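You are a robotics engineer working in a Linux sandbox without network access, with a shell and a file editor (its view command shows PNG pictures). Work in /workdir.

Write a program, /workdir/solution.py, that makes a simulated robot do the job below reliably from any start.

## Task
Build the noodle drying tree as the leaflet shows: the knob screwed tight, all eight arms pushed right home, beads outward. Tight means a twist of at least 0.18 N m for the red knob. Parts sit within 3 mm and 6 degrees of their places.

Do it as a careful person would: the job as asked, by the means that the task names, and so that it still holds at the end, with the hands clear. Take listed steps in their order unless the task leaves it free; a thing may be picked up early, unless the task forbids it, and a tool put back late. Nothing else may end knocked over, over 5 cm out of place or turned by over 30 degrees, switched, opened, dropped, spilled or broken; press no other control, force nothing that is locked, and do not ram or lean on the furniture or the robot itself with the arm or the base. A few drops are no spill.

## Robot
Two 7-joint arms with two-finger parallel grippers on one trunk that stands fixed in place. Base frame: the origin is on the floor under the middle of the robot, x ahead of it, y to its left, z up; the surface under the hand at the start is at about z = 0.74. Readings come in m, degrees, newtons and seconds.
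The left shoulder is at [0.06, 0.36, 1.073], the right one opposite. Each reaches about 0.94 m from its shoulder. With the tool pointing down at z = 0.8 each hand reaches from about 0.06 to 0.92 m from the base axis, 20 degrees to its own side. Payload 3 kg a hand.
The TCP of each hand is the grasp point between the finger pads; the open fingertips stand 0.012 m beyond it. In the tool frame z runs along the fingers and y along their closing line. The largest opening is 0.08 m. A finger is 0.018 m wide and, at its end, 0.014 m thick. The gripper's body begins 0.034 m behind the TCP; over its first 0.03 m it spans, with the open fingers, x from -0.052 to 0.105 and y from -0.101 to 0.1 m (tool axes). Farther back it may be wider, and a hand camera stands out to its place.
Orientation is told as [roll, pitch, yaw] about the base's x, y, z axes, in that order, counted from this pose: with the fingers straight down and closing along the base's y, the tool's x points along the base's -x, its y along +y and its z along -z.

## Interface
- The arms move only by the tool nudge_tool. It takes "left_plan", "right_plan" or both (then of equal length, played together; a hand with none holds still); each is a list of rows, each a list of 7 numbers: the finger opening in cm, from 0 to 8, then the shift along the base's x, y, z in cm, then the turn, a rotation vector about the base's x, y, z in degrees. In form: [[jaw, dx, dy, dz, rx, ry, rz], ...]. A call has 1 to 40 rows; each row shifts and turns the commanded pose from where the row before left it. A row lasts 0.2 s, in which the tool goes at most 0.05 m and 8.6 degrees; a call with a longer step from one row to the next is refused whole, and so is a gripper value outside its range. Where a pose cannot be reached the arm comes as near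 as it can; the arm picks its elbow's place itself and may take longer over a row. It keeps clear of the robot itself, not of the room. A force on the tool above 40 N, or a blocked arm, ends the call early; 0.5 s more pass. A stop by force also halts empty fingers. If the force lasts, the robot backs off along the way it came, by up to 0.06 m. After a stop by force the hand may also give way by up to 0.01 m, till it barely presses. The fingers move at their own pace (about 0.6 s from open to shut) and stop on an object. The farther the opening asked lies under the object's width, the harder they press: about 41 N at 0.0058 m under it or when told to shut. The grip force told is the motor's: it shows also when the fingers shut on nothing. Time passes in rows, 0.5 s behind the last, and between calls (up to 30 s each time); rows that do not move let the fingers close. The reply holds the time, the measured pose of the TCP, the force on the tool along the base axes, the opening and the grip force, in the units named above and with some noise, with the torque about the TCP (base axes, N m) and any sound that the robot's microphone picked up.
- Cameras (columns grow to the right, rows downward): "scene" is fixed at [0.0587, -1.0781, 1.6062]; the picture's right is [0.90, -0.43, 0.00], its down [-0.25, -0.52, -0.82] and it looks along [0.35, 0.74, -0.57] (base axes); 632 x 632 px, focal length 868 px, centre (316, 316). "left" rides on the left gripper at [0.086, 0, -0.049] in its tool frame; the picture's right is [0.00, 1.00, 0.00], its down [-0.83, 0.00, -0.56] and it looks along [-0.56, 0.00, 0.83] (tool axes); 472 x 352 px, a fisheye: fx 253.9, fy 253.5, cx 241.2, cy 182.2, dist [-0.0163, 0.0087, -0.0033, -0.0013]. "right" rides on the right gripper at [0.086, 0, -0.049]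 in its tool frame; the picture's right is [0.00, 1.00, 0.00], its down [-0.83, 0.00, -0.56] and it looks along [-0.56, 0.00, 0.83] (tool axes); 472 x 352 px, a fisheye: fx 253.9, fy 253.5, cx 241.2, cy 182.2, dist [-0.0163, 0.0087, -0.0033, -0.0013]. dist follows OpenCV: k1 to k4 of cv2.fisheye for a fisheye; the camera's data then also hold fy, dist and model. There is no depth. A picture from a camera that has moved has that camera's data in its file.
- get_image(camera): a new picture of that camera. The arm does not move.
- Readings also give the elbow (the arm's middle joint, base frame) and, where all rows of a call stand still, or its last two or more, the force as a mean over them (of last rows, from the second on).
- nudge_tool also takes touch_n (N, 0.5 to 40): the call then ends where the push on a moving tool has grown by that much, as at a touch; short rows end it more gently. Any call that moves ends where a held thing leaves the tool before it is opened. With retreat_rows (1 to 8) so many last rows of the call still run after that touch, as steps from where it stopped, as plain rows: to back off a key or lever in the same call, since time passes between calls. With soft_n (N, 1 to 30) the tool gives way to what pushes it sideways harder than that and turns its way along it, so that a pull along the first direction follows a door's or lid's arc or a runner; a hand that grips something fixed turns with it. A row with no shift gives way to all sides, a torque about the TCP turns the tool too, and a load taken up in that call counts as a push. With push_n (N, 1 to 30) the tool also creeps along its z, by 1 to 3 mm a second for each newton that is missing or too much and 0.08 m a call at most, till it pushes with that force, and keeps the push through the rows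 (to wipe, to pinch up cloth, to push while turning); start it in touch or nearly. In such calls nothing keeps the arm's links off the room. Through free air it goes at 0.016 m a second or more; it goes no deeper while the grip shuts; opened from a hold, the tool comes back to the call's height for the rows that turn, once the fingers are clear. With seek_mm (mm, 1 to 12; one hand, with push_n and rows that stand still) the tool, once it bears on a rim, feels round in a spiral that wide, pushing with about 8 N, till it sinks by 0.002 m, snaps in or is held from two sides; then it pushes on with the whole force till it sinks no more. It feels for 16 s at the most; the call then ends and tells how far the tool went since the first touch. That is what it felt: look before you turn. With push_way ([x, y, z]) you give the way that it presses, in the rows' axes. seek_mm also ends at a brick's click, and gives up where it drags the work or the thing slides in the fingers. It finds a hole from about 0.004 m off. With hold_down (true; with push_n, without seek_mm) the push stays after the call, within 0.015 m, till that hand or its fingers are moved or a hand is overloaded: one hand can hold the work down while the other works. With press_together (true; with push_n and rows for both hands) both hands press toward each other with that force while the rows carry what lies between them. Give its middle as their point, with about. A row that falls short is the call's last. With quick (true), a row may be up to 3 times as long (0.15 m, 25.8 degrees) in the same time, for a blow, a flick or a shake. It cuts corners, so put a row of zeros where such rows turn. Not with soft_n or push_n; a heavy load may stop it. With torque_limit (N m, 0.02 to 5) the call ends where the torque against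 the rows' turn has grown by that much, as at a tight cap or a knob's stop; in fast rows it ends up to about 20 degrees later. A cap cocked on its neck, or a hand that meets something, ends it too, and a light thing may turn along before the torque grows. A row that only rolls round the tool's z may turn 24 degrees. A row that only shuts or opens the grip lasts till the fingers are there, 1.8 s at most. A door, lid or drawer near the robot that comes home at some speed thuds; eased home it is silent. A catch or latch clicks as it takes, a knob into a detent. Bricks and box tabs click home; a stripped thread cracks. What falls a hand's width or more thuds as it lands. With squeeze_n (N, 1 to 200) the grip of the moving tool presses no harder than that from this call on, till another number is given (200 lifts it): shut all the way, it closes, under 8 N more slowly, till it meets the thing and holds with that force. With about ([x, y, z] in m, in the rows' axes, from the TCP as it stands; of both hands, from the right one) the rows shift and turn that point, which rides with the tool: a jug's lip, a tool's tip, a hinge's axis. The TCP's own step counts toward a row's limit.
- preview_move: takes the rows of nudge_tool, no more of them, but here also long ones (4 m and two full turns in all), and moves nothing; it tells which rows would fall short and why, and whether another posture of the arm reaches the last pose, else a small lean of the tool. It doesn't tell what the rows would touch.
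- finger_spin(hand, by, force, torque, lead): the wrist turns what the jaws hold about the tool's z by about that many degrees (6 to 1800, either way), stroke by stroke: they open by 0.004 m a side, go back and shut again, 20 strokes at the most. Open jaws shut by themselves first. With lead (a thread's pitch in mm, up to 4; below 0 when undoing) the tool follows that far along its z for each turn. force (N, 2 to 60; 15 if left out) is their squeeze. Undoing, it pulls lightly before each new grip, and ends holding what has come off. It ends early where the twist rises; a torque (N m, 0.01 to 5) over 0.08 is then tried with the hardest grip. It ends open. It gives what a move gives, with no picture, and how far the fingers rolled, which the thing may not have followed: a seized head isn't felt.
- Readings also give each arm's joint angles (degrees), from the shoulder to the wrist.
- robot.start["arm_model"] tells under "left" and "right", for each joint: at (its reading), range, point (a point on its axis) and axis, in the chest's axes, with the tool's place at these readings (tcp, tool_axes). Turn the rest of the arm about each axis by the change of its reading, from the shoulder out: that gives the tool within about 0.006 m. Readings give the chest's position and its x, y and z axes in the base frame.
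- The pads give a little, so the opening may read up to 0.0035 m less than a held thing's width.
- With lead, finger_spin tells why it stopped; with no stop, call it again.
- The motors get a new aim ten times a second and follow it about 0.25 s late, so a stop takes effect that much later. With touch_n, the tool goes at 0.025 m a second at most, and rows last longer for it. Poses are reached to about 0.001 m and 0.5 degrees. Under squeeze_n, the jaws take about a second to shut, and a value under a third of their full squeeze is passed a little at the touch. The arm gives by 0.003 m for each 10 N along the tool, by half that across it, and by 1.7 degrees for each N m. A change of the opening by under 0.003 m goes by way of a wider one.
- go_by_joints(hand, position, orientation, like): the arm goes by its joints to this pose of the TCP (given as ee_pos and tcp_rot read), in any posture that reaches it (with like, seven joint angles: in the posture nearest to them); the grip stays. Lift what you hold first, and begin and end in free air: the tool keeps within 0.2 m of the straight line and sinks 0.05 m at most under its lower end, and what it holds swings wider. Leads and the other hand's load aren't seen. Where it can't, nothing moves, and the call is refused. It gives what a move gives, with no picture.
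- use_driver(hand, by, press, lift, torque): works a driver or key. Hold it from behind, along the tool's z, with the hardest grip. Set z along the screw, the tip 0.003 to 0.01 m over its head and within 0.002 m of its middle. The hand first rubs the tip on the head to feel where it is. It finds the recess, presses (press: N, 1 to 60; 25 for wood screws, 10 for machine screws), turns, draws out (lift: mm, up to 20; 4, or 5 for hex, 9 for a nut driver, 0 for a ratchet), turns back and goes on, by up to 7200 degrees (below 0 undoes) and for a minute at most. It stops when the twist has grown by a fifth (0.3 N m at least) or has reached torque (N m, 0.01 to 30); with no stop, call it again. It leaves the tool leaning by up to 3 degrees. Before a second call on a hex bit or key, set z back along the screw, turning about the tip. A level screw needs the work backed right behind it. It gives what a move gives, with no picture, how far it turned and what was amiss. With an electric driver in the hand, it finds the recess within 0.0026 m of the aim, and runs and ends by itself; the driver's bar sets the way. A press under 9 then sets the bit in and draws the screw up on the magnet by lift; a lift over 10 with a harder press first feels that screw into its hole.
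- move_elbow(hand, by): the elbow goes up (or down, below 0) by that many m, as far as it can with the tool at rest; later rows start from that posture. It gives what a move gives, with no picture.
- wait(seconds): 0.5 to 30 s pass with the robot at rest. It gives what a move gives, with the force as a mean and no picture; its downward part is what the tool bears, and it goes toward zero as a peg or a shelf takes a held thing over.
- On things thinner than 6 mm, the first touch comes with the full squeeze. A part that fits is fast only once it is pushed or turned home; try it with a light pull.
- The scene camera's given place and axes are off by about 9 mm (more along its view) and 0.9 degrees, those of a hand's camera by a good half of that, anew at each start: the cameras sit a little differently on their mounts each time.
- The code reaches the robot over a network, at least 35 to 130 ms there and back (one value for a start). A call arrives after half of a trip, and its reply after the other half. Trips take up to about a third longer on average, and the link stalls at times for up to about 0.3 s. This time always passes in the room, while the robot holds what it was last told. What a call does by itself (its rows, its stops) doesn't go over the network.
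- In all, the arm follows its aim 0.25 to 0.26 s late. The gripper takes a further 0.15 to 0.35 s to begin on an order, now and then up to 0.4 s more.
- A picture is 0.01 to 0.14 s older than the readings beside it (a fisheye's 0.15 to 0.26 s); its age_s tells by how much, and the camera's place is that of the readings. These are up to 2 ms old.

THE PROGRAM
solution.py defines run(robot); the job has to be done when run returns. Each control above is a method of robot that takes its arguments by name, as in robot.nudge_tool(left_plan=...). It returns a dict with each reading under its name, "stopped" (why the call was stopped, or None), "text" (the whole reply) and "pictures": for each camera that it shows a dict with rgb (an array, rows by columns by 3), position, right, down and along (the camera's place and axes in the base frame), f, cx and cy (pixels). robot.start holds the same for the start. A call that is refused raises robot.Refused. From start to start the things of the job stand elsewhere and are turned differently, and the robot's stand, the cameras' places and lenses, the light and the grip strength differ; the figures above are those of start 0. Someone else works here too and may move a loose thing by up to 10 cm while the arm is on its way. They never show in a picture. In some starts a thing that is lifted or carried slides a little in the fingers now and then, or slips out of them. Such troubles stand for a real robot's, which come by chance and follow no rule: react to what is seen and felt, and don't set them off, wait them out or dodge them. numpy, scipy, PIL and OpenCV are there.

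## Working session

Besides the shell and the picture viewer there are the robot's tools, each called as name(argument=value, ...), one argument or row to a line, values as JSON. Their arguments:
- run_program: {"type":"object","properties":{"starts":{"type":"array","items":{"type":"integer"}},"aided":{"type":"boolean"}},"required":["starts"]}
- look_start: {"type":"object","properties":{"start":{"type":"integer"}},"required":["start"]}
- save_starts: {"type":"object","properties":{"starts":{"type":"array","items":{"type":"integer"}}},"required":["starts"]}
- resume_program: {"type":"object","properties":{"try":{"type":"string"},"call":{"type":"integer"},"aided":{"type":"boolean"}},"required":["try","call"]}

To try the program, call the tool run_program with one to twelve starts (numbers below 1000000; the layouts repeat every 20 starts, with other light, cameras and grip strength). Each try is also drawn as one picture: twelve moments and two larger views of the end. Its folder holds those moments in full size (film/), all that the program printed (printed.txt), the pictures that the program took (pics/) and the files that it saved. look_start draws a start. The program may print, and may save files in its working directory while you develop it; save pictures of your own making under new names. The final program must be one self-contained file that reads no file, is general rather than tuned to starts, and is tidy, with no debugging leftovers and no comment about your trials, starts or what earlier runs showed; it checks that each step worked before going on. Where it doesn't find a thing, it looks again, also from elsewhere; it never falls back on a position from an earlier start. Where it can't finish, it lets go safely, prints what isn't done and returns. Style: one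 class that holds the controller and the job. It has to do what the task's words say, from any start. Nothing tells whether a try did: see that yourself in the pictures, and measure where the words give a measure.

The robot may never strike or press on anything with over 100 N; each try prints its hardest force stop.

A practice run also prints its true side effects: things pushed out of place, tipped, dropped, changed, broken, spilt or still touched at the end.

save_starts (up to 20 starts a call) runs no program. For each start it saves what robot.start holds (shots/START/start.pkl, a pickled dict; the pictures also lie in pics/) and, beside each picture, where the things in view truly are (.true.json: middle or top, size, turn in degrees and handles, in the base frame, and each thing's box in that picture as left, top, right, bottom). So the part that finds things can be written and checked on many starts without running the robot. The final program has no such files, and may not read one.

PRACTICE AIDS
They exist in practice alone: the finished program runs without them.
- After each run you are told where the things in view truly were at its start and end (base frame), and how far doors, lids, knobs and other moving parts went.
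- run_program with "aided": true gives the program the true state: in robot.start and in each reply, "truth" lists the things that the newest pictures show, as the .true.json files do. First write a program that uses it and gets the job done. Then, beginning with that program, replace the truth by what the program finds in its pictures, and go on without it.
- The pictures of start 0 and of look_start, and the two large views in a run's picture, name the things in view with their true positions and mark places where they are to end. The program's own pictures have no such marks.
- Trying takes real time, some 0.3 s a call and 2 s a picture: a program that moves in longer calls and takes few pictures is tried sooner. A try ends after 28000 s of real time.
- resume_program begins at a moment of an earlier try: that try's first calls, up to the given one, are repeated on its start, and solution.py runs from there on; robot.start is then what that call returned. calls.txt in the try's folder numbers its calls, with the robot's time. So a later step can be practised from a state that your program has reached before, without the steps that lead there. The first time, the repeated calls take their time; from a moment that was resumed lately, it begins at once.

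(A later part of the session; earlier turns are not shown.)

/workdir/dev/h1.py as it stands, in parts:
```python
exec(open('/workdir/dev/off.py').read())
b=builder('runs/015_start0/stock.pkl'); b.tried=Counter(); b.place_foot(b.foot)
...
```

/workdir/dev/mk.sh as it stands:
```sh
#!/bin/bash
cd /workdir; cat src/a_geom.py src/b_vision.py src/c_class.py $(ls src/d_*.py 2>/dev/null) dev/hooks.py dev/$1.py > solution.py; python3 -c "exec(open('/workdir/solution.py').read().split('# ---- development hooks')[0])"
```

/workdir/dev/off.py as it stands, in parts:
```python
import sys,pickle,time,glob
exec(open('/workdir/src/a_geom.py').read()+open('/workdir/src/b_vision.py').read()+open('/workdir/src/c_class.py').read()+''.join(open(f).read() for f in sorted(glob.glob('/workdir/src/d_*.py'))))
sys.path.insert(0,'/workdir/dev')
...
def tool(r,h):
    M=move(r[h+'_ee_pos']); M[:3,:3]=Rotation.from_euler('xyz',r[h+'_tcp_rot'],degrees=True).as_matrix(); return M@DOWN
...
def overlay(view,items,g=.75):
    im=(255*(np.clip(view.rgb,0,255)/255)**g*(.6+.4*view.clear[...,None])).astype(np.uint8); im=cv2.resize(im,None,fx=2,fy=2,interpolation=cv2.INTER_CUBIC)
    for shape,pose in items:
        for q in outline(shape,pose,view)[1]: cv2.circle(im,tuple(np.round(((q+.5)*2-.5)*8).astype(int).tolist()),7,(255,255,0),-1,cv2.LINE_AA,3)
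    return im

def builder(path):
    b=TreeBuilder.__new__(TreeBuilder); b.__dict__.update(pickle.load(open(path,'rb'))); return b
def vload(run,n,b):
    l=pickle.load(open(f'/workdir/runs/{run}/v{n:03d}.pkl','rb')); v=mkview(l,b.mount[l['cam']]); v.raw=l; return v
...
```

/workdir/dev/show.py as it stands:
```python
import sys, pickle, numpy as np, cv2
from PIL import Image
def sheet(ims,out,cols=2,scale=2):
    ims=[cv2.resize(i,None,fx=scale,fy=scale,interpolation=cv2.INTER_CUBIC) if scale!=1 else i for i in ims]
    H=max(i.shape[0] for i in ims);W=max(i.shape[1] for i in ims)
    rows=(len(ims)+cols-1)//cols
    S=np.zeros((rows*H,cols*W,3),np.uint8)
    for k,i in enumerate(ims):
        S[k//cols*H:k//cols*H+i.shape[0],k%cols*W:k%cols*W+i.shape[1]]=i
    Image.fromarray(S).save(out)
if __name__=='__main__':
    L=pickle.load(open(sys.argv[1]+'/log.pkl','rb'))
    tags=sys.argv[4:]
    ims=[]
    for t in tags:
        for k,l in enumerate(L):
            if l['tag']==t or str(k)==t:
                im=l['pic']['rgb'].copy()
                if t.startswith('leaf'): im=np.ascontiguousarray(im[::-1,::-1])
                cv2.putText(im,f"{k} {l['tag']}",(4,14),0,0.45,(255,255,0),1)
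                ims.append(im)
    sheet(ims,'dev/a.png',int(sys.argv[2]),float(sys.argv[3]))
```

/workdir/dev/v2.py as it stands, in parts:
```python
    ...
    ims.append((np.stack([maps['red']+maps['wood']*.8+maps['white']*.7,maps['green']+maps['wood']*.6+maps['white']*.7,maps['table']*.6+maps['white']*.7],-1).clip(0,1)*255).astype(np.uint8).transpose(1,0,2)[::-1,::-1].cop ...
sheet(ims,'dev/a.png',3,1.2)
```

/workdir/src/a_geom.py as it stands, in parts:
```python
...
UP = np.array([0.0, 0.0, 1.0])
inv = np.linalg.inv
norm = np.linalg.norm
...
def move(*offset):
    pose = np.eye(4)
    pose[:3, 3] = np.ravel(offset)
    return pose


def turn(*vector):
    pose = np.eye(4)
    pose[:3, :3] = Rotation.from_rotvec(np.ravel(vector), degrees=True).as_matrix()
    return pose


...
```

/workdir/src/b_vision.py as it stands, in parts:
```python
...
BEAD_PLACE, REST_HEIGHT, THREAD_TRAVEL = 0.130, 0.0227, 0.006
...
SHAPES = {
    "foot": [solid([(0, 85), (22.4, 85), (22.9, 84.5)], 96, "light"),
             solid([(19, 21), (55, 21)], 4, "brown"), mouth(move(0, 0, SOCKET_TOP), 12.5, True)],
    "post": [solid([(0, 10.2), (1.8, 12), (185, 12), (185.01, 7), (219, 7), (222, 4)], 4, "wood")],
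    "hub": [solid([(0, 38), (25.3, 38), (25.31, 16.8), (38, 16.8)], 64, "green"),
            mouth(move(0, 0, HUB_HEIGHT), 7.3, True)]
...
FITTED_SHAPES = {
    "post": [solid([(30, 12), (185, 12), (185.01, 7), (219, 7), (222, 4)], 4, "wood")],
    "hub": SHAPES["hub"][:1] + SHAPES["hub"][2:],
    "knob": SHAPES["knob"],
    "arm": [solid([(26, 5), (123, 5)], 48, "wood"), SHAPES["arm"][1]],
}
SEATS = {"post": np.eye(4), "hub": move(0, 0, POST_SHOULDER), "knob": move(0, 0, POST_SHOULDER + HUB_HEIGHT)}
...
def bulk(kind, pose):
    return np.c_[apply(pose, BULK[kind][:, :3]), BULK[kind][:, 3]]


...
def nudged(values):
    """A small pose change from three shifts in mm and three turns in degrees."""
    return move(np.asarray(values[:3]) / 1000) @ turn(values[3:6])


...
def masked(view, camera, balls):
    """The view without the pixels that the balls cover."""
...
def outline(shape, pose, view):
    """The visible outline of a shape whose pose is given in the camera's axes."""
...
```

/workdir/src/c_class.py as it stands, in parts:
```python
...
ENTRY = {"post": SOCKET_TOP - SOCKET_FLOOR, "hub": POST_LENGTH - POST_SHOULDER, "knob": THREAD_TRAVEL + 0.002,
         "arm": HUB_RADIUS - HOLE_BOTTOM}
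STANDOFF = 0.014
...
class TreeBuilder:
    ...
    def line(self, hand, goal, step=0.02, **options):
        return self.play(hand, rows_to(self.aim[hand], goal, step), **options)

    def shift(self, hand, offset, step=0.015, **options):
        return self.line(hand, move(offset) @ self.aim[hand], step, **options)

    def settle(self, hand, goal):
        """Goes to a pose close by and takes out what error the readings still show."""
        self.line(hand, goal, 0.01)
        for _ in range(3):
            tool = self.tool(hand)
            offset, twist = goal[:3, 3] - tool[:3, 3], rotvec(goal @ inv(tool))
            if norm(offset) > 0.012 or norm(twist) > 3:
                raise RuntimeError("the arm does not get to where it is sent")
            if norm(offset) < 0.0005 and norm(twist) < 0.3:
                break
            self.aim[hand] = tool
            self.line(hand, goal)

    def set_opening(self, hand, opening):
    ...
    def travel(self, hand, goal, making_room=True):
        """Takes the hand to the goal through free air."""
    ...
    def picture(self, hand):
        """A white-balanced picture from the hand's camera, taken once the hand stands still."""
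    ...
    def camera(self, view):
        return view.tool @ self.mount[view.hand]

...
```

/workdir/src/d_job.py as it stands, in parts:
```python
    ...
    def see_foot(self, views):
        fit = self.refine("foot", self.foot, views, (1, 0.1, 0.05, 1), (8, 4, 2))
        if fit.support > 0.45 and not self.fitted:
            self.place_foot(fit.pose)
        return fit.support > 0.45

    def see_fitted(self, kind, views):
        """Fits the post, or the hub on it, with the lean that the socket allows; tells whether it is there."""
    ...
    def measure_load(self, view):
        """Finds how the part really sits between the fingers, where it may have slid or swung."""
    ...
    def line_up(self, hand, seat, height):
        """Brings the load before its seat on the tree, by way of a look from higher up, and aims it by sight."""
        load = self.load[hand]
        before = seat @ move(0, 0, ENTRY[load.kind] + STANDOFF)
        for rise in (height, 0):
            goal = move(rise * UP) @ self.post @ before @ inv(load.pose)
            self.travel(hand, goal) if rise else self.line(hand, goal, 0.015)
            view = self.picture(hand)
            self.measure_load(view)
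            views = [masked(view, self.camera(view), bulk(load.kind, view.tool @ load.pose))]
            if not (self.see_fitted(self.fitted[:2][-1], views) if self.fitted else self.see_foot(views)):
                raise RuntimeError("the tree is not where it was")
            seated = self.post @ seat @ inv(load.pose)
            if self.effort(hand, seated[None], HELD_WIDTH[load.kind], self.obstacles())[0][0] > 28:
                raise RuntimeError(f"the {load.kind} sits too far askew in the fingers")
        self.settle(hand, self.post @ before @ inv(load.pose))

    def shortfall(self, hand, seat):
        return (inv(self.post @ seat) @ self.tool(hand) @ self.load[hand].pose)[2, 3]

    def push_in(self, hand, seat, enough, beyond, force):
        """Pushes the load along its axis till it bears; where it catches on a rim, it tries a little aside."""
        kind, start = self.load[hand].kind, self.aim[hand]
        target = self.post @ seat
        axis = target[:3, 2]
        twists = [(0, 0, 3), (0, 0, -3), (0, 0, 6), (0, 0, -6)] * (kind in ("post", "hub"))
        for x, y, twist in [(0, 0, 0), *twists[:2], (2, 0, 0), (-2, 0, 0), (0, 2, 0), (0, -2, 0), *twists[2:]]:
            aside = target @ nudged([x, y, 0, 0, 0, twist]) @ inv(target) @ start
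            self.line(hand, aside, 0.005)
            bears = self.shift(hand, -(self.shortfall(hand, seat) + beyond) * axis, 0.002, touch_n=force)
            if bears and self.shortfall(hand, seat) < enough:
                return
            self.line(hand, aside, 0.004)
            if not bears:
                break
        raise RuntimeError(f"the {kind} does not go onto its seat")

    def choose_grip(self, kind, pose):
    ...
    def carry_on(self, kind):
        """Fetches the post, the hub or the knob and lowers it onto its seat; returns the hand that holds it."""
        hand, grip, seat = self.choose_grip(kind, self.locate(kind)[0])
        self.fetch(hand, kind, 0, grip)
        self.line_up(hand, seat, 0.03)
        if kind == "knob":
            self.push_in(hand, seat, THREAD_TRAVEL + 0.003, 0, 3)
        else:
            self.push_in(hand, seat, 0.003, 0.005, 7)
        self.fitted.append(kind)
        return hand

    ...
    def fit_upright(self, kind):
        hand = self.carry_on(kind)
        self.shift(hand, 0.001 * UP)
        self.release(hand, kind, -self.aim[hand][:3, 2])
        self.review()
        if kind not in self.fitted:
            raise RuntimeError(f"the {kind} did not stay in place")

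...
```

```bash
cd /workdir; sed -n '/DONE stock/,$p' runs/016_start0/trace.txt | cut -c1-190 | grep -v -E '^\s+(File|b\.|self|\^|~|hand|r =|try)' | head -40
cat > dev/lv.py <<'E'
exec(open('/workdir/dev/off.py').read())
# usage: lv.py run nums... : in-hand overlays
run=sys.argv[1]; b=builder(f'runs/{run}/stock.pkl'); ims=[]
import os
for n in map(int,sys.argv[2:]):
    v=vload(run,n,b); items=[]; c=inv(b.camera(v))
    if os.path.exists(f'runs/{run}/l{n:03d}.pkl'):
        L=pickle.load(open(f'runs/{run}/l{n:03d}.pkl','rb')); b.load[v.hand]=SimpleNamespace(kind=L['kind'],pose=L['pose'])
        try: b.measure_load(v)
        except RuntimeError as e: print(e)
        items=[(SHAPES[L['kind']],c@v.tool@b.load[v.hand].pose)]
        k=L['fitted'][:2][-1] if L['fitted'] else None
        items.append((FITTED_SHAPES[k],c@L['post']@SEATS[k]) if k else (SHAPES['foot'],c@b.foot))
    im=overlay(v,items); cv2.putText(im,str(n),(8,24),0,.8,(0,255,255),2); ims.append(im)
sheet(ims,'dev/a.png',2 if len(ims)<5 else 3,.8 if len(ims)<5 else .55)
E
python3 dev/lv.py 016_start0 27 28
```

```text
take_stock DONE stock call 84 (19.4s)
choose_grip post left grip [ -3.7   0.  111.5]z[ 0.93  0.   -0.38]x180.0 seat -90 (0.3s)
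  #85 t156 nudge_ r n31 p[ 358.3 -500.8 1141.3] F[0.0, 0.8, -1.2] w0.0801 q[ 17 -51 -32 145 -24  82  -1]   
  #86 t157 go_by_ r n0 p[ 360.1 -500.2 1139.8] F[-0.1, -0.3, -0.7] w0.0801 q[-18 -42  -6 146  -4  75 -21]   
  #87 t161 nudge_ l n16 p[568.6 245.2 815.9] F[-0.2, -0.4, 1.1] w0.0497 q[  1  25  16 126 -44  43 -43]   
  #89 picture 27 left
refine post sup 0.97 sh[0.97] sc 0.46 d[-0.05  0.05  0.07  0.01 -0.   -0.02] [579.1 356.3 751.8]z[-0.1  -0.99 -0.  ]x45.5 (0.0s)
  #90 t164 nudge_ l n5 p[568.3 245.4 784.9] F[-0.8, 0.6, -0.1] w0.0497 q[  2  30  14 125 -48  40 -40]   
  #91 t165 nudge_ l n2 p[567.7 245.9 784.8] F[-0.2, -0.1, 0.0] w0.0497 q[  2  29  14 125 -48  40 -40]   
  #92 t166 nudge_ l n2 p[567.1 244.7 783.7] F[0.0, 0.7, 0.5] w0.0497 q[  2  30  14 125 -48  40 -40]   
  #93 t167 nudge_ l n2 p[568.5 245.5 784.8] F[0.4, 0.6, -0.1] w0.0497 q[  2  30  14 125 -48  40 -40]   
  #94 t169 nudge_ l n9 p[567.7 245.2 756.6] F[-0.8, -0.1, -0.4] w0.0497 q[  3  34  12 124 -50  38 -38] {'touch_n': 5}  
  #95 t171 nudge_ l n4 p[567.7 245.3 756.6] F[0.3, -0.2, 0.3] w0.0238 q[  3  34  12 124 -50  38 -38]   
  #96 t173 nudge_ l n7 p[567.9 244.9 796.5] F[-0.4, 0.6, -0.3] w0.0238 q[  2  28  14 126 -46  41 -42]   
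  #97 t176 nudge_ l n15 p[531.8 -37.2 951.8] F[0.0, 0.4, -0.8] w0.0238 q[-43  68  78 130  12  12 -96]   
  #99 picture 28 left
measure_load post n1 first sup 0.97 sh[0.97] sc 0.16 change [-0.56 -0.2   0.91][-0.01 -0.2  -0.01]
refine foot sup 0.00 sh[0. 0. 0.] sc inf d[0. 0. 0. 0. 0. 0.] [530.8 -43.2 739.7]z[0. 0. 1.]x-5.6 (0.0s)
see_foot False (0.0s)
!! fit_upright RuntimeError('the tree is not where it was')
Traceback (most recent call last):
RuntimeError: the tree is not where it was
```

View /workdir/dev/a.png

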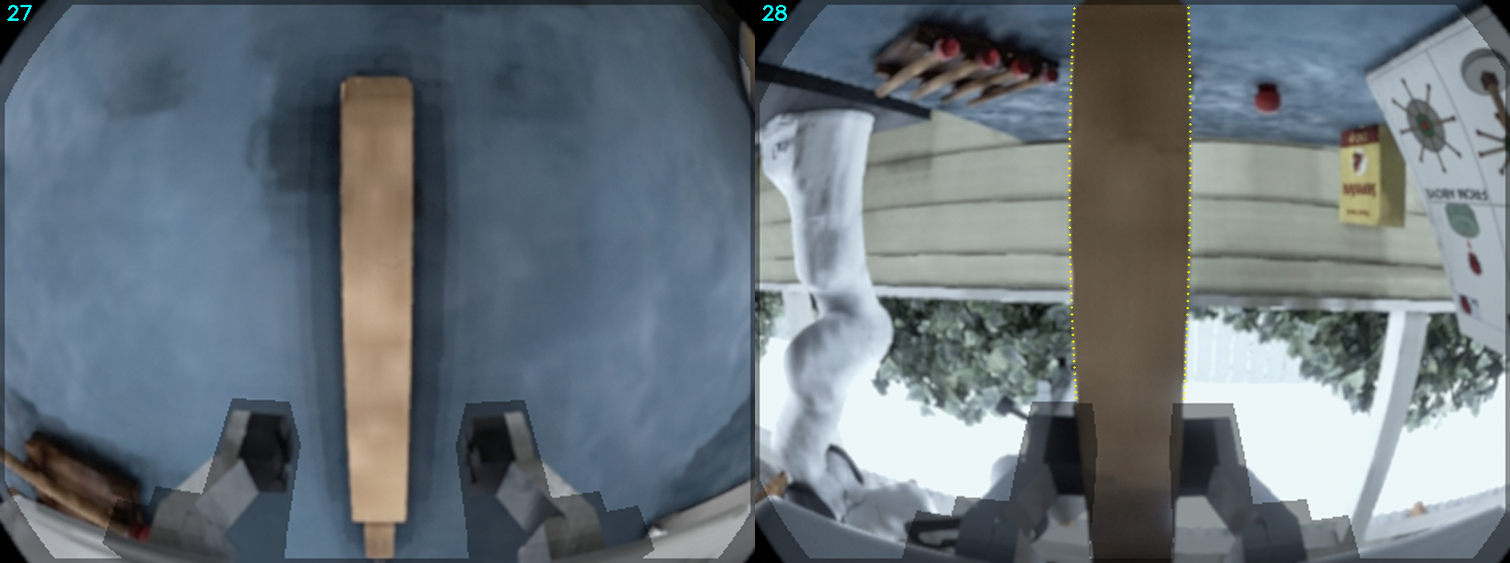

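```bash
cd /workdir; cat > dev/ed.py <<'E'
def sub(path, old, new):
    s=open(path).read(); assert s.count(old)==1, (path, old, s.count(old)); open(path,'w').write(s.replace(old,new))
A='/workdir/src/a_geom.py'; B='/workdir/src/b_vision.py'; C='/workdir/src/c_class.py'; D='/workdir/src/d_job.py'; H='/workdir/dev/hooks.py'
E
python3 - <<'E'
exec(open('/workdir/dev/ed.py').read())
sub(C,'''        self.line(hand, goal, 0.01)
        for _ in range(3):
''','''        if self.line(hand, goal, 0.005, touch_n=6):
            return
        for _ in range(3):
''')
sub(C,'''            if norm(offset) < 0.0005 and norm(twist) < 0.3:
                break
            self.aim[hand] = tool
            self.line(hand, goal)
''','''            if norm(offset) < 0.0009 and norm(twist) < 0.5:
                break
            self.aim[hand] = move(-0.7 * offset) @ goal @ turn(-0.7 * twist @ goal[:3, :3])
            self.line(hand, goal)
''')
sub(D,'''        before = seat @ move(0, 0, ENTRY[load.kind] + STANDOFF)
        for rise in (height, 0):
            goal = move(rise * UP) @ self.post @ before @ inv(load.pose)
            self.travel(hand, goal) if rise else self.line(hand, goal, 0.015)
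            view = self.picture(hand)
            self.measure_load(view)
            views = [masked(view, self.camera(view), bulk(load.kind, view.tool @ load.pose))]
            if not (self.see_fitted(self.fitted[:2][-1], views) if self.fitted else self.see_foot(views)):
                raise RuntimeError("the tree is not where it was")
''','''        before = seat @ move(0, 0, ENTRY[load.kind] + STANDOFF)
        self.travel(hand, move(height * UP) @ self.post @ before @ inv(load.pose))
        for high in (True, False):
            if not high and self.line(hand, self.post @ before @ inv(load.pose), 0.005, touch_n=5):
                self.shift(hand, height * UP)
                raise RuntimeError(f"the {load.kind} touched something before its seat")
            view = self.picture(hand)
            self.measure_load(view)
            view = masked(view, self.camera(view), bulk(load.kind, view.tool @ load.pose))
            if self.fitted and not self.see_fitted(self.fitted[:2][-1], [view]):
                raise RuntimeError("the tree is not where it was")
''')
sub(D,'''        self.settle(hand, self.post @ before @ inv(load.pose))
''','')
sub(D,'''        kind, start = self.load[hand].kind, self.aim[hand]
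        target = self.post @ seat
        axis = target[:3, 2]
        twists = [(0, 0, 3), (0, 0, -3), (0, 0, 6), (0, 0, -6)] * (kind in ("post", "hub"))
        for x, y, twist in [(0, 0, 0), *twists[:2], (2, 0, 0), (-2, 0, 0), (0, 2, 0), (0, -2, 0), *twists[2:]]:
            aside = target @ nudged([x, y, 0, 0, 0, twist]) @ inv(target) @ start
            self.line(hand, aside, 0.005)
            bears = self.shift(hand, -(self.shortfall(hand, seat) + beyond) * axis, 0.002, touch_n=force)
            if bears and self.shortfall(hand, seat) < enough:
                return
            self.line(hand, aside, 0.004)
            if not bears:
                break
        raise RuntimeError(f"the {kind} does not go onto its seat")
''','''        load, target = self.load[hand], self.post @ seat
        gap, axis = ENTRY[load.kind] + STANDOFF / 2, target[:3, 2]
        twists = [(0, 0, 3), (0, 0, -3), (0, 0, 6), (0, 0, -6)] * (load.kind in ("post", "hub"))
        for x, y, twist in [(0, 0, 0), *twists[:2], (2, 0, 0), (-2, 0, 0), (0, 2, 0), (0, -2, 0), *twists[2:]]:
            self.settle(hand, target @ nudged([x, y, 1000 * gap, 0, 0, twist]) @ inv(load.pose))
            bears = self.shift(hand, -(self.shortfall(hand, seat) + beyond) * axis, 0.002, touch_n=force)
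            short = self.shortfall(hand, seat)
            if bears and short < enough and (load.kind != "post" or self.feel_socket(hand)):
                return
            self.shift(hand, (gap - short) * axis, 0.004)
            if short < enough:
                break
        self.shift(hand, STANDOFF * axis)
        raise RuntimeError(f"the {load.kind} does not go onto its seat")

    def feel_socket(self, hand):
        """Tells by a light push to the side whether walls are round the post's lower end."""
        self.shift(hand, 0.002 * UP)
        start = self.tool(hand)
        walled = self.shift(hand, 0.006 * start[:3, 1], 0.0004, touch_n=2)
        self.line(hand, start)
        return bool(walled)
''')
sub(D,'''        if kind == "knob":
            self.push_in(hand, seat, THREAD_TRAVEL + 0.003, 0, 3)
        else:
            self.push_in(hand, seat, 0.003, 0.005, 7)
''','''        self.push_in(hand, seat, *{"post": (0.015, 0.015, 7), "hub": (0.005, 0.008, 7), "knob": (0.011, 0, 3)}[kind])
''')
sub(D,'''        self.shift(hand, 0.001 * UP)
''','')
E
dev/mk.sh r2
```

```text
(no output)
```

run_program(
  starts=[0],
  aided=true,
)

```text
start 0: the program ran to its end; ended at 378 s after 186 calls; force stops 0; side effects: none; picture: runs/017_start0/film.png
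truly, at the start (base frame, m): marble foot middle [0.531, -0.043, 0.767], turned 174.0 degrees; square post middle [0.568, 0.242, 0.752], turned 84.0 degrees; green hub middle [0.52, -0.394, 0.759], turned 91.0 degrees; drying arm middle [0.359, 0.17, 0.763], turned -111.0 degrees; drying arm middle [0.344, 0.133, 0.763], turned -111.0 degrees; drying arm middle [0.331, 0.097, 0.763], turned -111.0 degrees; drying arm middle [0.317, 0.062, 0.763], turned -111.0 degrees; drying arm middle [0.32, -0.229, 0.763], turned -64.0 degrees; drying arm middle [0.338, -0.265, 0.763], turned -64.0 degrees; drying arm middle [0.354, -0.299, 0.763], turned -64.0 degrees; drying arm middle [0.37, -0.331, 0.763], turned -64.0 degrees; red knob middle [0.644, -0.41, 0.757], turned -47.0 degrees; notched rest middle [0.343, 0.114, 0.751], turned -111.0 degrees; notched rest middle [0.351, -0.278, 0.751], turned -64.0 degrees; leaflet middle [0.827, -0.114, 0.873], turned -91.0 degrees
truly, at the end (base frame, m): marble foot middle [0.531, -0.043, 0.767], turned 174.0 degrees; square post middle [0.531, -0.043, 0.88], turned -96.0 degrees; green hub middle [0.531, -0.043, 0.969], turned 86.0 degrees; drying arm middle [0.359, 0.17, 0.763], turned -111.0 degrees; drying arm middle [0.344, 0.133, 0.763], turned -111.0 degrees; drying arm middle [0.331, 0.097, 0.763], turned -111.0 degrees; drying arm middle [0.317, 0.062, 0.763], turned -111.0 degrees; drying arm middle [0.32, -0.229, 0.763], turned -64.0 degrees; drying arm middle [0.338, -0.265, 0.763], turned -64.0 degrees; drying arm middle [0.354, -0.299, 0.763], turned -64.0 degrees; drying arm middle [0.37, -0.331, 0.763], turned -64.0 degrees; red knob middle [0.429, -0.042, 0.758], turned 139.0 degrees; leaflet middle [0.827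, -0.114, 0.873], turned -91.0 degrees; notched rest middle [0.343, 0.114, 0.751], turned -111.0 degrees
FAILED the knob is not tight on its seat
```

```bash
cd /workdir; cat > dev/tr.sh <<'E'
#!/bin/bash
# tr.sh run from [n]
sed -n "/$2/,\$p" /workdir/runs/$1/trace.txt | grep -v -E '^\s+(File|b\.|self|\^|~|hand|r =|try|raise|return)' | sed -e 's/nudge_ //; s/  */ /g; s/ q\[[^]]*\]//' | cut -c1-170 | head -${3:-60}
E
chmod +x dev/tr.sh; dev/tr.sh 017_start0 'DONE stock' 150
```

```text
take_stock DONE stock call 85 (20.0s)
choose_grip post left grip [ -3.7 0. 111.5]z[ 0.93 0. -0.38]x180.0 seat -90 (0.2s)
 #86 t157 r n31 p[ 357.6 -500.6 1141.7] F[-0.1, -0.3, -0.1] w0.0801 
 #87 t159 go_by_ r n0 p[ 360.3 -499.9 1139.7] F[0.9, 1.0, -0.7] w0.0801 
 #88 t163 l n16 p[568.9 245.3 815.9] F[-0.3, -0.2, -0.9] w0.0499 
 #90 picture 27 left
refine post sup 0.99 sh[0.99] sc 0.48 d[ 0.1 0.28 0.07 0. 0. -0.09] [579.5 356.3 751.9]z[-0.1 -0.99 -0. ]x13.9 (0.0s)
 #91 t166 l n8 p[568.9 245.1 784.8] F[-0.1, -0.1, -1.1] w0.0499 {'touch_n': 6} 
 #92 t167 l n2 p[567.7 245.5 784.8] F[0.2, 0.1, -0.2] w0.0499 
 #93 t169 l n9 p[568. 245.7 756.7] F[-0.5, 0.1, -0.4] w0.0499 {'touch_n': 5} 
 #94 t171 l n4 p[568. 245.7 756.7] F[-0.1, 0.1, 1.5] w0.0235 
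 #95 t173 l n7 p[567.4 245.3 797.5] F[0.5, -0.2, -0.7] w0.0235 
 #96 t177 l n15 p[531.3 -38.1 950. ] F[-0.5, 0.6, -1.2] w0.0235 
 #98 picture 28 left
measure_load post n1 first sup 0.97 sh[0.97] sc 0.16 change [-0.7 -0.16 0.75][-0.01 -0.62 -0.02]
 #99 t180 l n8 p[531.1 -38.1 919.9] F[0.0, -0.9, -2.1] w0.0235 {'touch_n': 5} 
 #101 picture 29 left
measure_load post n1 first sup 0.95 sh[0.95] sc 0.16 change [-0.03 -0.1 0.05][-0.03 0.01 0.06]
 #102 t182 l n3 p[531.6 -37.6 913.5] F[0.5, 0.3, -0.6] w0.0235 {'touch_n': 6} 
shortfall 37.8 (0.0s)
 #103 t187 l n28 p[531.6 -38.6 876.4] F[1.1, -0.4, 0.4] w0.0235 {'touch_n': 7} stopped in row 21 (left hand): the force on the tool changed by as much as was asked; the c
shortfall 0.7 (0.0s)
 #104 t188 l n2 p[531.4 -38.3 878.1] F[0.2, -1.8, -1.0] w0.0235 
 #105 t190 l n17 p[531.6 -38.6 878.1] F[-0.8, -0.4, -0.3] w0.0235 {'touch_n': 2} stopped in row 4 (left hand): the force on the tool changed by as much as was asked; the 
 #106 t190 l n2 p[531.2 -38.2 878. ] F[1.2, -2.8, 0.4] w0.0235 
 #107 t192 l n4 p[532. -37. 878.] F[-0.4, 0.0, 0.1] w0.0498 
 #108 t194 l n6 p[536.6 8.4 897.6] F[0.3, -0.3, 0.0] w0.0498 
 #109 t197 l n10 p[ 529. -23.8 1093. ] F[0.1, -0.8, 0.7] w0.0798 
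 #111 picture 30 left
 #112 t203 l n20 p[ 519.1 -56.5 1093.1] F[1.0, 0.2, -0.3] w0.0798 
 #114 picture 31 left
refine foot sup 0.73 sh[0.81 0.66 0.03] sc 0.45 d[-0.01 0.28 0. -0. 0. -0.01] [530.8 -42.9 739.8]z[0. 0. 1.]x-5.7 (0.1s)
see_foot True (0.1s)
see_fitted hub False sup 0.02 sh[ 0. nan nan] sc inf d[ 0.01 -0.01 -0. 0.12 0.14 1.07] hub [530.9 -43.1 949.8]z[0. 0. 1.]x-5.7 (0.1s)
see_fitted post True sup 0.81 sh[0.81] sc 0.34 d[ 0.04 0.08 -0.03 0.04 -0.03 1.01] hub [530.7 -43.2 949.8]z[-0. -0. 1.]x-4.7 (0.1s)
review ['post'] False set() (0.7s)
fit_upright DONE post call 114 (1.4s)
choose_grip hub right grip [-0. 0. 40.]z[ 0. -0. -1.]x135.0 seat 0 (1.0s)
 #115 t209 l n17 p[ 360.9 499.3 1140.4] F[-0.2, -0.5, -0.5] w0.0798 
 #116 t212 r n11 p[ 521.5 -394.9 841.4] F[0.3, -0.3, -0.4] w0.0599 
 #118 picture 32 right
refine hub sup 0.86 sh[0.83 1. nan] sc 0.24 d[-0.06 0.02 -0.03 0.01 0.01 -0.1 ] [ 520.1 -393.9 739.8]z[0. 0. 1.]x1.1 (0.0s)
 #119 t216 r n8 p[ 520.2 -393.8 808. ] F[0.6, 0.2, -0.2] w0.0599 {'touch_n': 6} 
 #120 t218 r n9 p[ 520.3 -394.1 780.8] F[-0.3, 0.1, 1.1] w0.0599 {'touch_n': 5} 
 #121 t220 r n4 p[ 520.3 -394.1 780.9] F[0.4, 0.3, -0.5] w0.0327 
 #122 t222 r n7 p[ 519. -393.7 819.8] F[0.4, -0.2, -1.0] w0.0327 
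 #123 t225 r n13 p[ 533.1 -47. 1081. ] F[0.2, -0.2, -0.8] w0.0327 
 #125 picture 33 right
measure_load hub n46 first sup 0.58 sh[0.58 0.61] sc 0.78 change [ 0.28 0.08 -0.98][-0.16 -0.92 0.27]
see_fitted post True sup 0.90 sh[0.9] sc 0.22 d[ 0.04 -0.09 0. 0.21 0.22 -0.04] hub [532.1 -44.9 949.8]z[ 0.01 -0.01 1. ]x-4.7 (0.1s)
 #126 t229 r n8 p[ 534. -46.9 1050.4] F[0.8, 0.7, -0.6] w0.0327 {'touch_n': 5} 
 #128 picture 34 right
measure_load hub n1 first sup 0.68 sh[0.65 1. ] sc 0.36 change [-0.64 -0.09 -0.07][-0.05 1.28 0.44]
see_fitted post True sup 0.86 sh[0.86] sc 0.23 d[ 0.02 -0.02 -0. 0.07 0.03 0.4 ] hub [532.1 -45.3 949.8]z[ 0.01 -0.01 1. ]x-4.4 (0.1s)
 #129 t232 r n3 p[ 532.7 -47.3 1043.6] F[0.0, -1.0, -1.1] w0.0327 {'touch_n': 6} 
 #130 t233 r n2 p[ 532.7 -46. 1042.3] F[0.9, 0.2, -1.4] w0.0327 
shortfall 52.5 (0.0s)
 #131 t239 r n32 p[532.6 -45.4 990.8] F[0.1, 0.2, 0.5] w0.0327 {'touch_n': 7} stopped in row 29 (right hand): the force on the tool changed by as much as was asked; the c
shortfall 1.0 (0.0s)
 #132 t241 r n4 p[532. -46.5 990.8] F[0.2, -0.2, -0.8] w0.0601 
 #133 t243 r n6 p[ 533.2 -46.5 1041.2] F[-0.4, -0.2, -0.6] w0.0601 
 #134 t244 r n4 p[ 513.3 -33.7 1102.6] F[-0.3, 0.5, -0.2] w0.08 
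 #136 picture 35 right
 #137 t250 r n20 p[ 536.3 -68. 1102.5] F[0.7, -0.4, -0.2] w0.08 
 #139 picture 36 right
refine foot sup 0.68 sh[0.72 0.75 0.04] sc 0.46 d[-0.23 -0.28 0. 0. -0. -0.01] [530.6 -43.4 739.8]z[0. 0. 1.]x-5.7 (0.1s)
see_foot True (0.1s)
see_fitted hub True sup 0.84 sh[0.88 nan nan] sc 0.40 d[-0.01 -0. -0.07 0. -0.02 0.58] hub [530.8 -43.4 949.7]z[-0. -0. 1.]x-3.8 (0.1s)
refine knob sup 0.08 sh[0.08] sc inf d[ 0.07 -0.02 3.92 -0.02 -0.07 -0. ] [530.9 -43.5 994.6]z[-0. -0. 1.]x-3.8 (0.0s)
see_knob None (0.0s)
review ['post', 'hub'] False set() (0.8s)
fit_upright DONE hub call 139 (3.6s)
choose_grip knob right grip [-0. -0. 23.]z[ 0. 0. -1.]x-165.0 seat 0 (1.5s)
 #140 t257 r n14 p[ 643.4 -411.1 820.2] F[1.1, 0.3, -0.4] w0.0559 
 #142 picture 37 right
refine knob sup 0.95 sh[0.95] sc 0.13 d[ 0.06 0.33 -0.01 0. -0. -0. ] [ 644.6 -409.9 739.8]z[-0. -0. 1.]x1.3 (0.0s)
 #143 t260 r n8 p[ 644. -411.3 790.3] F[-0.4, -0.3, 0.1] w0.0559 {'touch_n': 6} 
 #144 t261 r n2 p[ 644.4 -410.2 791.3] F[0.5, -0.4, 0.7] w0.0559 
 #145 t263 r n9 p[ 645.6 -410.6 762.4] F[-0.5, 0.1, 0.3] w0.0559 {'touch_n': 5} 
 #146 t265 r n4 p[ 645.6 -410.5 762.3] F[-1.0, 1.1, -0.4] w0.0307 
 #147 t267 r n7 p[ 644.7 -410.4 803.2] F[0.2, 0.5, 0.2] w0.0307 
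 #148 t271 r n14 p[ 533.3 -44. 1061.4] F[0.2, 0.8, -0.5] w0.0307 
 #150 picture 38 right
measure_load knob n1 first sup 0.71 sh[0.71] sc 0.32 change [-0.85 -0.11 0.31][ 0.03 -0.46 -0. ]
see_fitted hub True sup 0.99 sh[0.99 nan nan] sc 0.28 d[-0.02 -0. -0.12 -0. 0.01 -0.23] hub [531.4 -43.1 949.5]z[0. 0. 1.]x-4.0 (0.1s)
 #151 t274 r n7 p[ 531.3 -44.7 1032.5] F[-0.3, -0.3, -0.5] w0.0307 {'touch_n': 5} 
 #153 picture 39 right
measure_load knob n46 first sup 0.61 sh[0.61] sc 0.50 change [-2.24 -0.14 2.24][ 0.01 -0.14 -0. ]
see_fitted hub True sup 0.86 sh[0.93 nan nan] sc 0.35 d[-0.01 -0.01 -0.03 0. 0.01 -0.21] hub [531.5 -43.3 949.5]z[ 0. -0. 1.]x-4.2 (0.0s)
 #154 t277 r n3 p[ 530. -44.9 1027.6] F[-0.2, 0.1, -0.8] w0.0307 {'touch_n': 6} 
 #155 t278 r n2 p[ 529.6 -44.7 1027.8] F[0.5, -0.3, -0.7] w0.0307 
 #156 t279 r n2 p[ 528.9 -43.3 1027.6] F[0.7, 0.3, 0.3] w0.0307 
shortfall 15.0 (0.0s)
 #157 t281 r n9 p[ 530.2 -43.1 1018.1] F[-0.3, 0.6, 0.5] w0.0307 {'touch_n': 3} stopped in row 7 (right hand): the force on the tool changed by as much as was asked; the 
shortfall 5.5 (0.0s)
 #158 t302 finger r n0 p[ 530.4 -43.1 1014.7] F[0.1, 0.0, -0.1] w0.0 {'by': 720, 'force': 20, 'torque': 0.20800000000000002, 'lead': 1.0} the grip shut on nothing {'heard
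 #159 t303 r n2 p[ 530. -43.1 1015.2] F[-0.4, 0.0, 0.2] w0.0 {'touch_n': 6} 
 #160 t304 r n4 p[ 530. -43.1 1015. ] F[0.2, 0.8, -0.3] w0.0 
 #161 t313 r n40 p[ 529.3 -42.6 1015.2] F[0.2, 0.1, -0.5] w0.0 {'torque_limit': 0.26} 
 #162 t315 finger r n0 p[ 529.3 -42.6 1015.2] F[-0.5, -0.1, 0.6] w0.0 {'by': 720, 'force': 20, 'torque': 0.20800000000000002, 'lead': 1.0} the jaws are shut, and hold not
 #163 t316 r n2 p[ 530.5 -42.9 1015. ] F[-0.6, 0.4, 0.7] w0.0 {'touch_n': 6} 
 #164 t318 r n4 p[ 530.5 -42.8 1015.1] F[-0.5, 0.2, 0.1] w0.0 
 #165 t326 r n40 p[ 530.9 -43.2 1015.7] F[-1.2, 0.6, -0.2] w0.0 {'torque_limit': 0.26} 
 #166 t328 finger r n0 p[ 531. -43.3 1015.7] F[-0.3, 0.9, -0.8] w0.0 {'by': 720, 'force': 20, 'torque': 0.20800000000000002, 'lead': 1.0} the jaws are shut, and hold noth
 #167 t329 r n2 p[ 529.6 -43.7 1015.6] F[0.0, 0.4, 0.9] w0.0 {'touch_n': 6} 
 #168 t330 r n4 p[ 529.6 -43.8 1015.5] F[0.1, -0.3, 1.1] w0.0 
 #169 t339 r n40 p[ 530.7 -43.3 1015.4] F[-0.8, -0.1, 0.2] w0.0 {'torque_limit': 0.26} 
 #170 t341 finger r n0 p[ 530.8 -43.3 1015.5] F[-0.9, 0.1, -0.3] w0.0 {'by': 720, 'force': 20, 'torque': 0.20800000000000002, 'lead': 1.0} the jaws are shut, and hold not
 #171 t342 r n2 p[ 529.2 -43.6 1015.3] F[0.4, -0.5, -0.2] w0.0 {'touch_n': 6} 
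 #172 t343 r n2 p[ 530.7 -43. 1015.2] F[-1.2, 0.0, -0.3] w0.0 
 #173 t344 r n4 p[ 530.7 -43. 1015.2] F[-0.4, -0.5, 0.6] w0.0 
 #174 t353 r n40 p[ 530.5 -43.2 1014.9] F[-0.5, 0.2, -1.3] w0.0 {'torque_limit': 0.26} 
 #175 t355 finger r n0 p[ 530.5 -43.2 1014.9] F[-0.3, 0.4, 0.7] w0.0 {'by': 720, 'force': 20, 'torque': 0.20800000000000002, 'lead': 1.0} the jaws are shut, and hold noth
 #176 t356 r n2 p[ 530.5 -43.3 1015. ] F[0.9, -0.5, 0.5] w0.0 {'touch_n': 6} 
 #177 t357 r n4 p[ 530.5 -43.3 1014.8] F[0.0, 0.1, -0.5] w0.0 
 #178 t366 r n40 p[ 530.6 -42.8 1015. ] F[0.5, 0.0, -0.8] w0.0 {'torque_limit': 0.26} 
screw_down False [-0.02, -0.04, -0.01] (0.1s)
 #179 t368 r n4 p[ 530.6 -42.8 1015. ] F[0.2, -0.3, 0.2] w0.0555 
 #180 t370 r n7 p[ 530.8 -43.3 1065. ] F[0.0, 0.3, 0.2] w0.0555 
 #181 t371 r n4 p[ 512.1 -54.6 1102.1] F[0.3, -0.1, 0.2] w0.0794 
 #183 picture 40 right
 #184 t377 r n20 p[ 553. -49.7 1102.7] F[-0.3, 0.4, 0.1] w0.0794 
 #186 picture 41 right
refine foot sup 0.62 sh[0.68 0.62 0.07] sc 0.62 d[-0.16 -0.25 -0. -0. 0. 0.31] [530.6 -43.4 739.8]z[0. 0. 1.]x-5.4 (0.1s)
see_foot True (0.1s)
see_fitted hub True sup 0.81 sh[0.81 nan nan] sc 0.35 d[ 0. -0. 0.11 0.01 -0.01 0.02] hub [530.9 -43.1 949.6]z[0. 0. 1.]x-4.2 (0.1s)
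refine knob sup 0.13 sh[0.13] sc inf d[ 0.09 0.06 4.1 -0.14 -0.07 0. ] [531. -43.1 994.8]z[-0. 0. 1.]x-4.2 (0.0s)
see_knob None (0.0s)
review ['post', 'hub'] False set() (0.6s)
!! fit_knob RuntimeError('the knob is not tight on its seat')
Traceback (most recent call last):
RuntimeError: the knob is not tight on its seat
```

```bash
cd /workdir; grep '#158' runs/017_start0/trace.txt | cut -c150-; python3 dev/lv.py 017_start0 33 34 38 39; python3 - <<'E'
import pickle
for n in (33,34,38,39):
    l=pickle.load(open(f'/workdir/runs/017_start0/v{n:03d}.pkl','rb'))
    print(n,l['read']['right_ee_pos'],l['read']['right_tcp_rot'],[(t['name'],t['centre'],t['yaw'],t['tilt']) for t in l['truth'] if t['name'] in('red knob','green hub','square post')])
E
```

```text
0000002, 'lead': 1.0} the grip shut on nothing {'heard': 'thud', 'fingers rolled': 60.0, 'strokes': 1}
33 [0.5331, -0.0471, 1.081] [-0.2, -0.1, -49.4] [('square post', [0.531, -0.043, 0.88], -96.0, 0), ('green hub', [0.533, -0.047, 1.059], 86.0, 0), ('red knob', [0.644, -0.41, 0.757], -47.0, 0)]
34 [0.534, -0.0469, 1.0506] [-0.3, 1.5, -49.4] [('square post', [0.531, -0.043, 0.88], -96.0, 0), ('green hub', [0.533, -0.046, 1.029], 86.0, 2), ('red knob', [0.644, -0.41, 0.757], -47.0, 0)]
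38 [0.5333, -0.0441, 1.0613] [0.3, 0.0, 11.2] [('square post', [0.531, -0.043, 0.88], -96.0, 0), ('green hub', [0.531, -0.043, 0.969], 86.0, 0), ('red knob', [0.532, -0.044, 1.056], -51.0, 0)]
39 [0.5313, -0.0447, 1.0325] [0.1, 0.7, 11.2] [('square post', [0.531, -0.043, 0.88], -96.0, 0), ('green hub', [0.531, -0.043, 0.969], 86.0, 0), ('red knob', [0.53, -0.045, 1.027], -51.0, 1)]
```

View /workdir/dev/a.png

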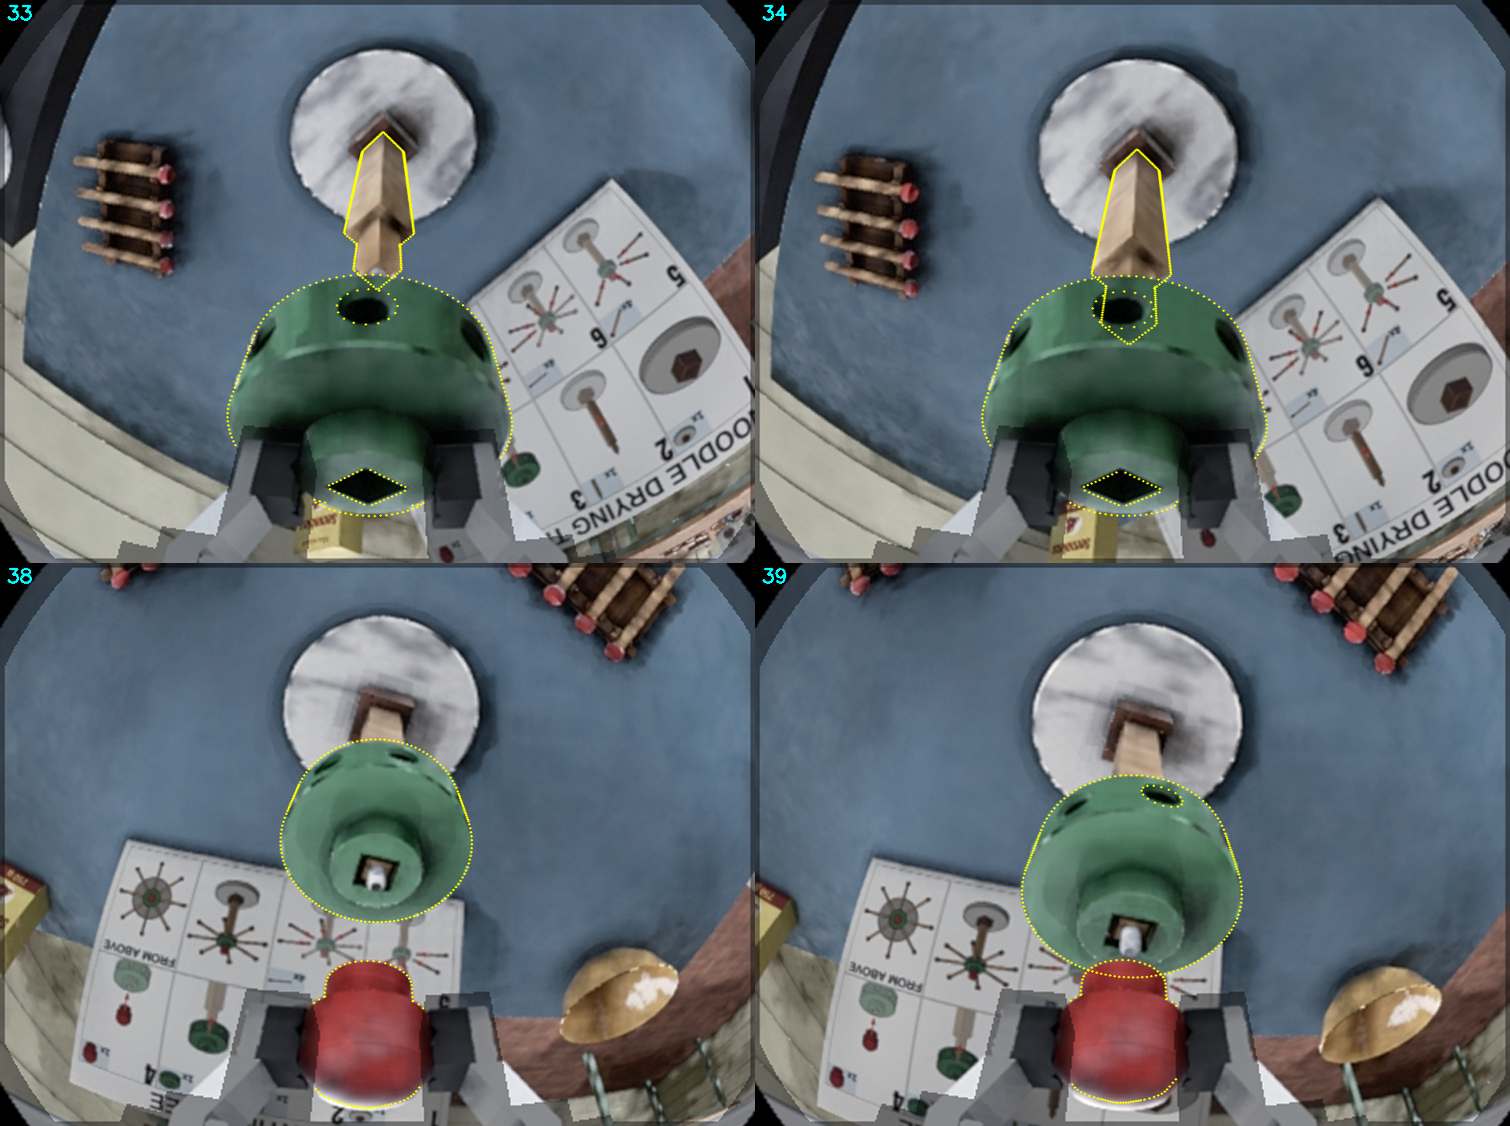

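```bash
cd /workdir; cat > dev/h2.py <<'E'
exec(open('/workdir/dev/off.py').read())
run='017_start0'; b=builder(f'runs/{run}/stock.pkl'); ims=[]
L=pickle.load(open(f'runs/{run}/l038.pkl','rb'))
for n in (38,39):
    v=vload(run,n,b); c=inv(b.mount['right'])@L['pose']
    im=(255*(np.clip(v.rgb,0,255)/255)**.7).astype(np.uint8)[235:352,180:280]; im=cv2.resize(im,None,fx=7,fy=7,interpolation=cv2.INTER_CUBIC)
    v.clear[:]=1
    for q in outline(SHAPES['knob'],c,v)[1]: cv2.circle(im,tuple(np.round(((q-[180,235]+.5)*7-.5)).astype(int).tolist()),2,(255,255,0),-1)
    ims.append(im)
sheet(ims,'dev/a.png',2,1)
E
python3 dev/h2.py
```

```text
(no output)
```

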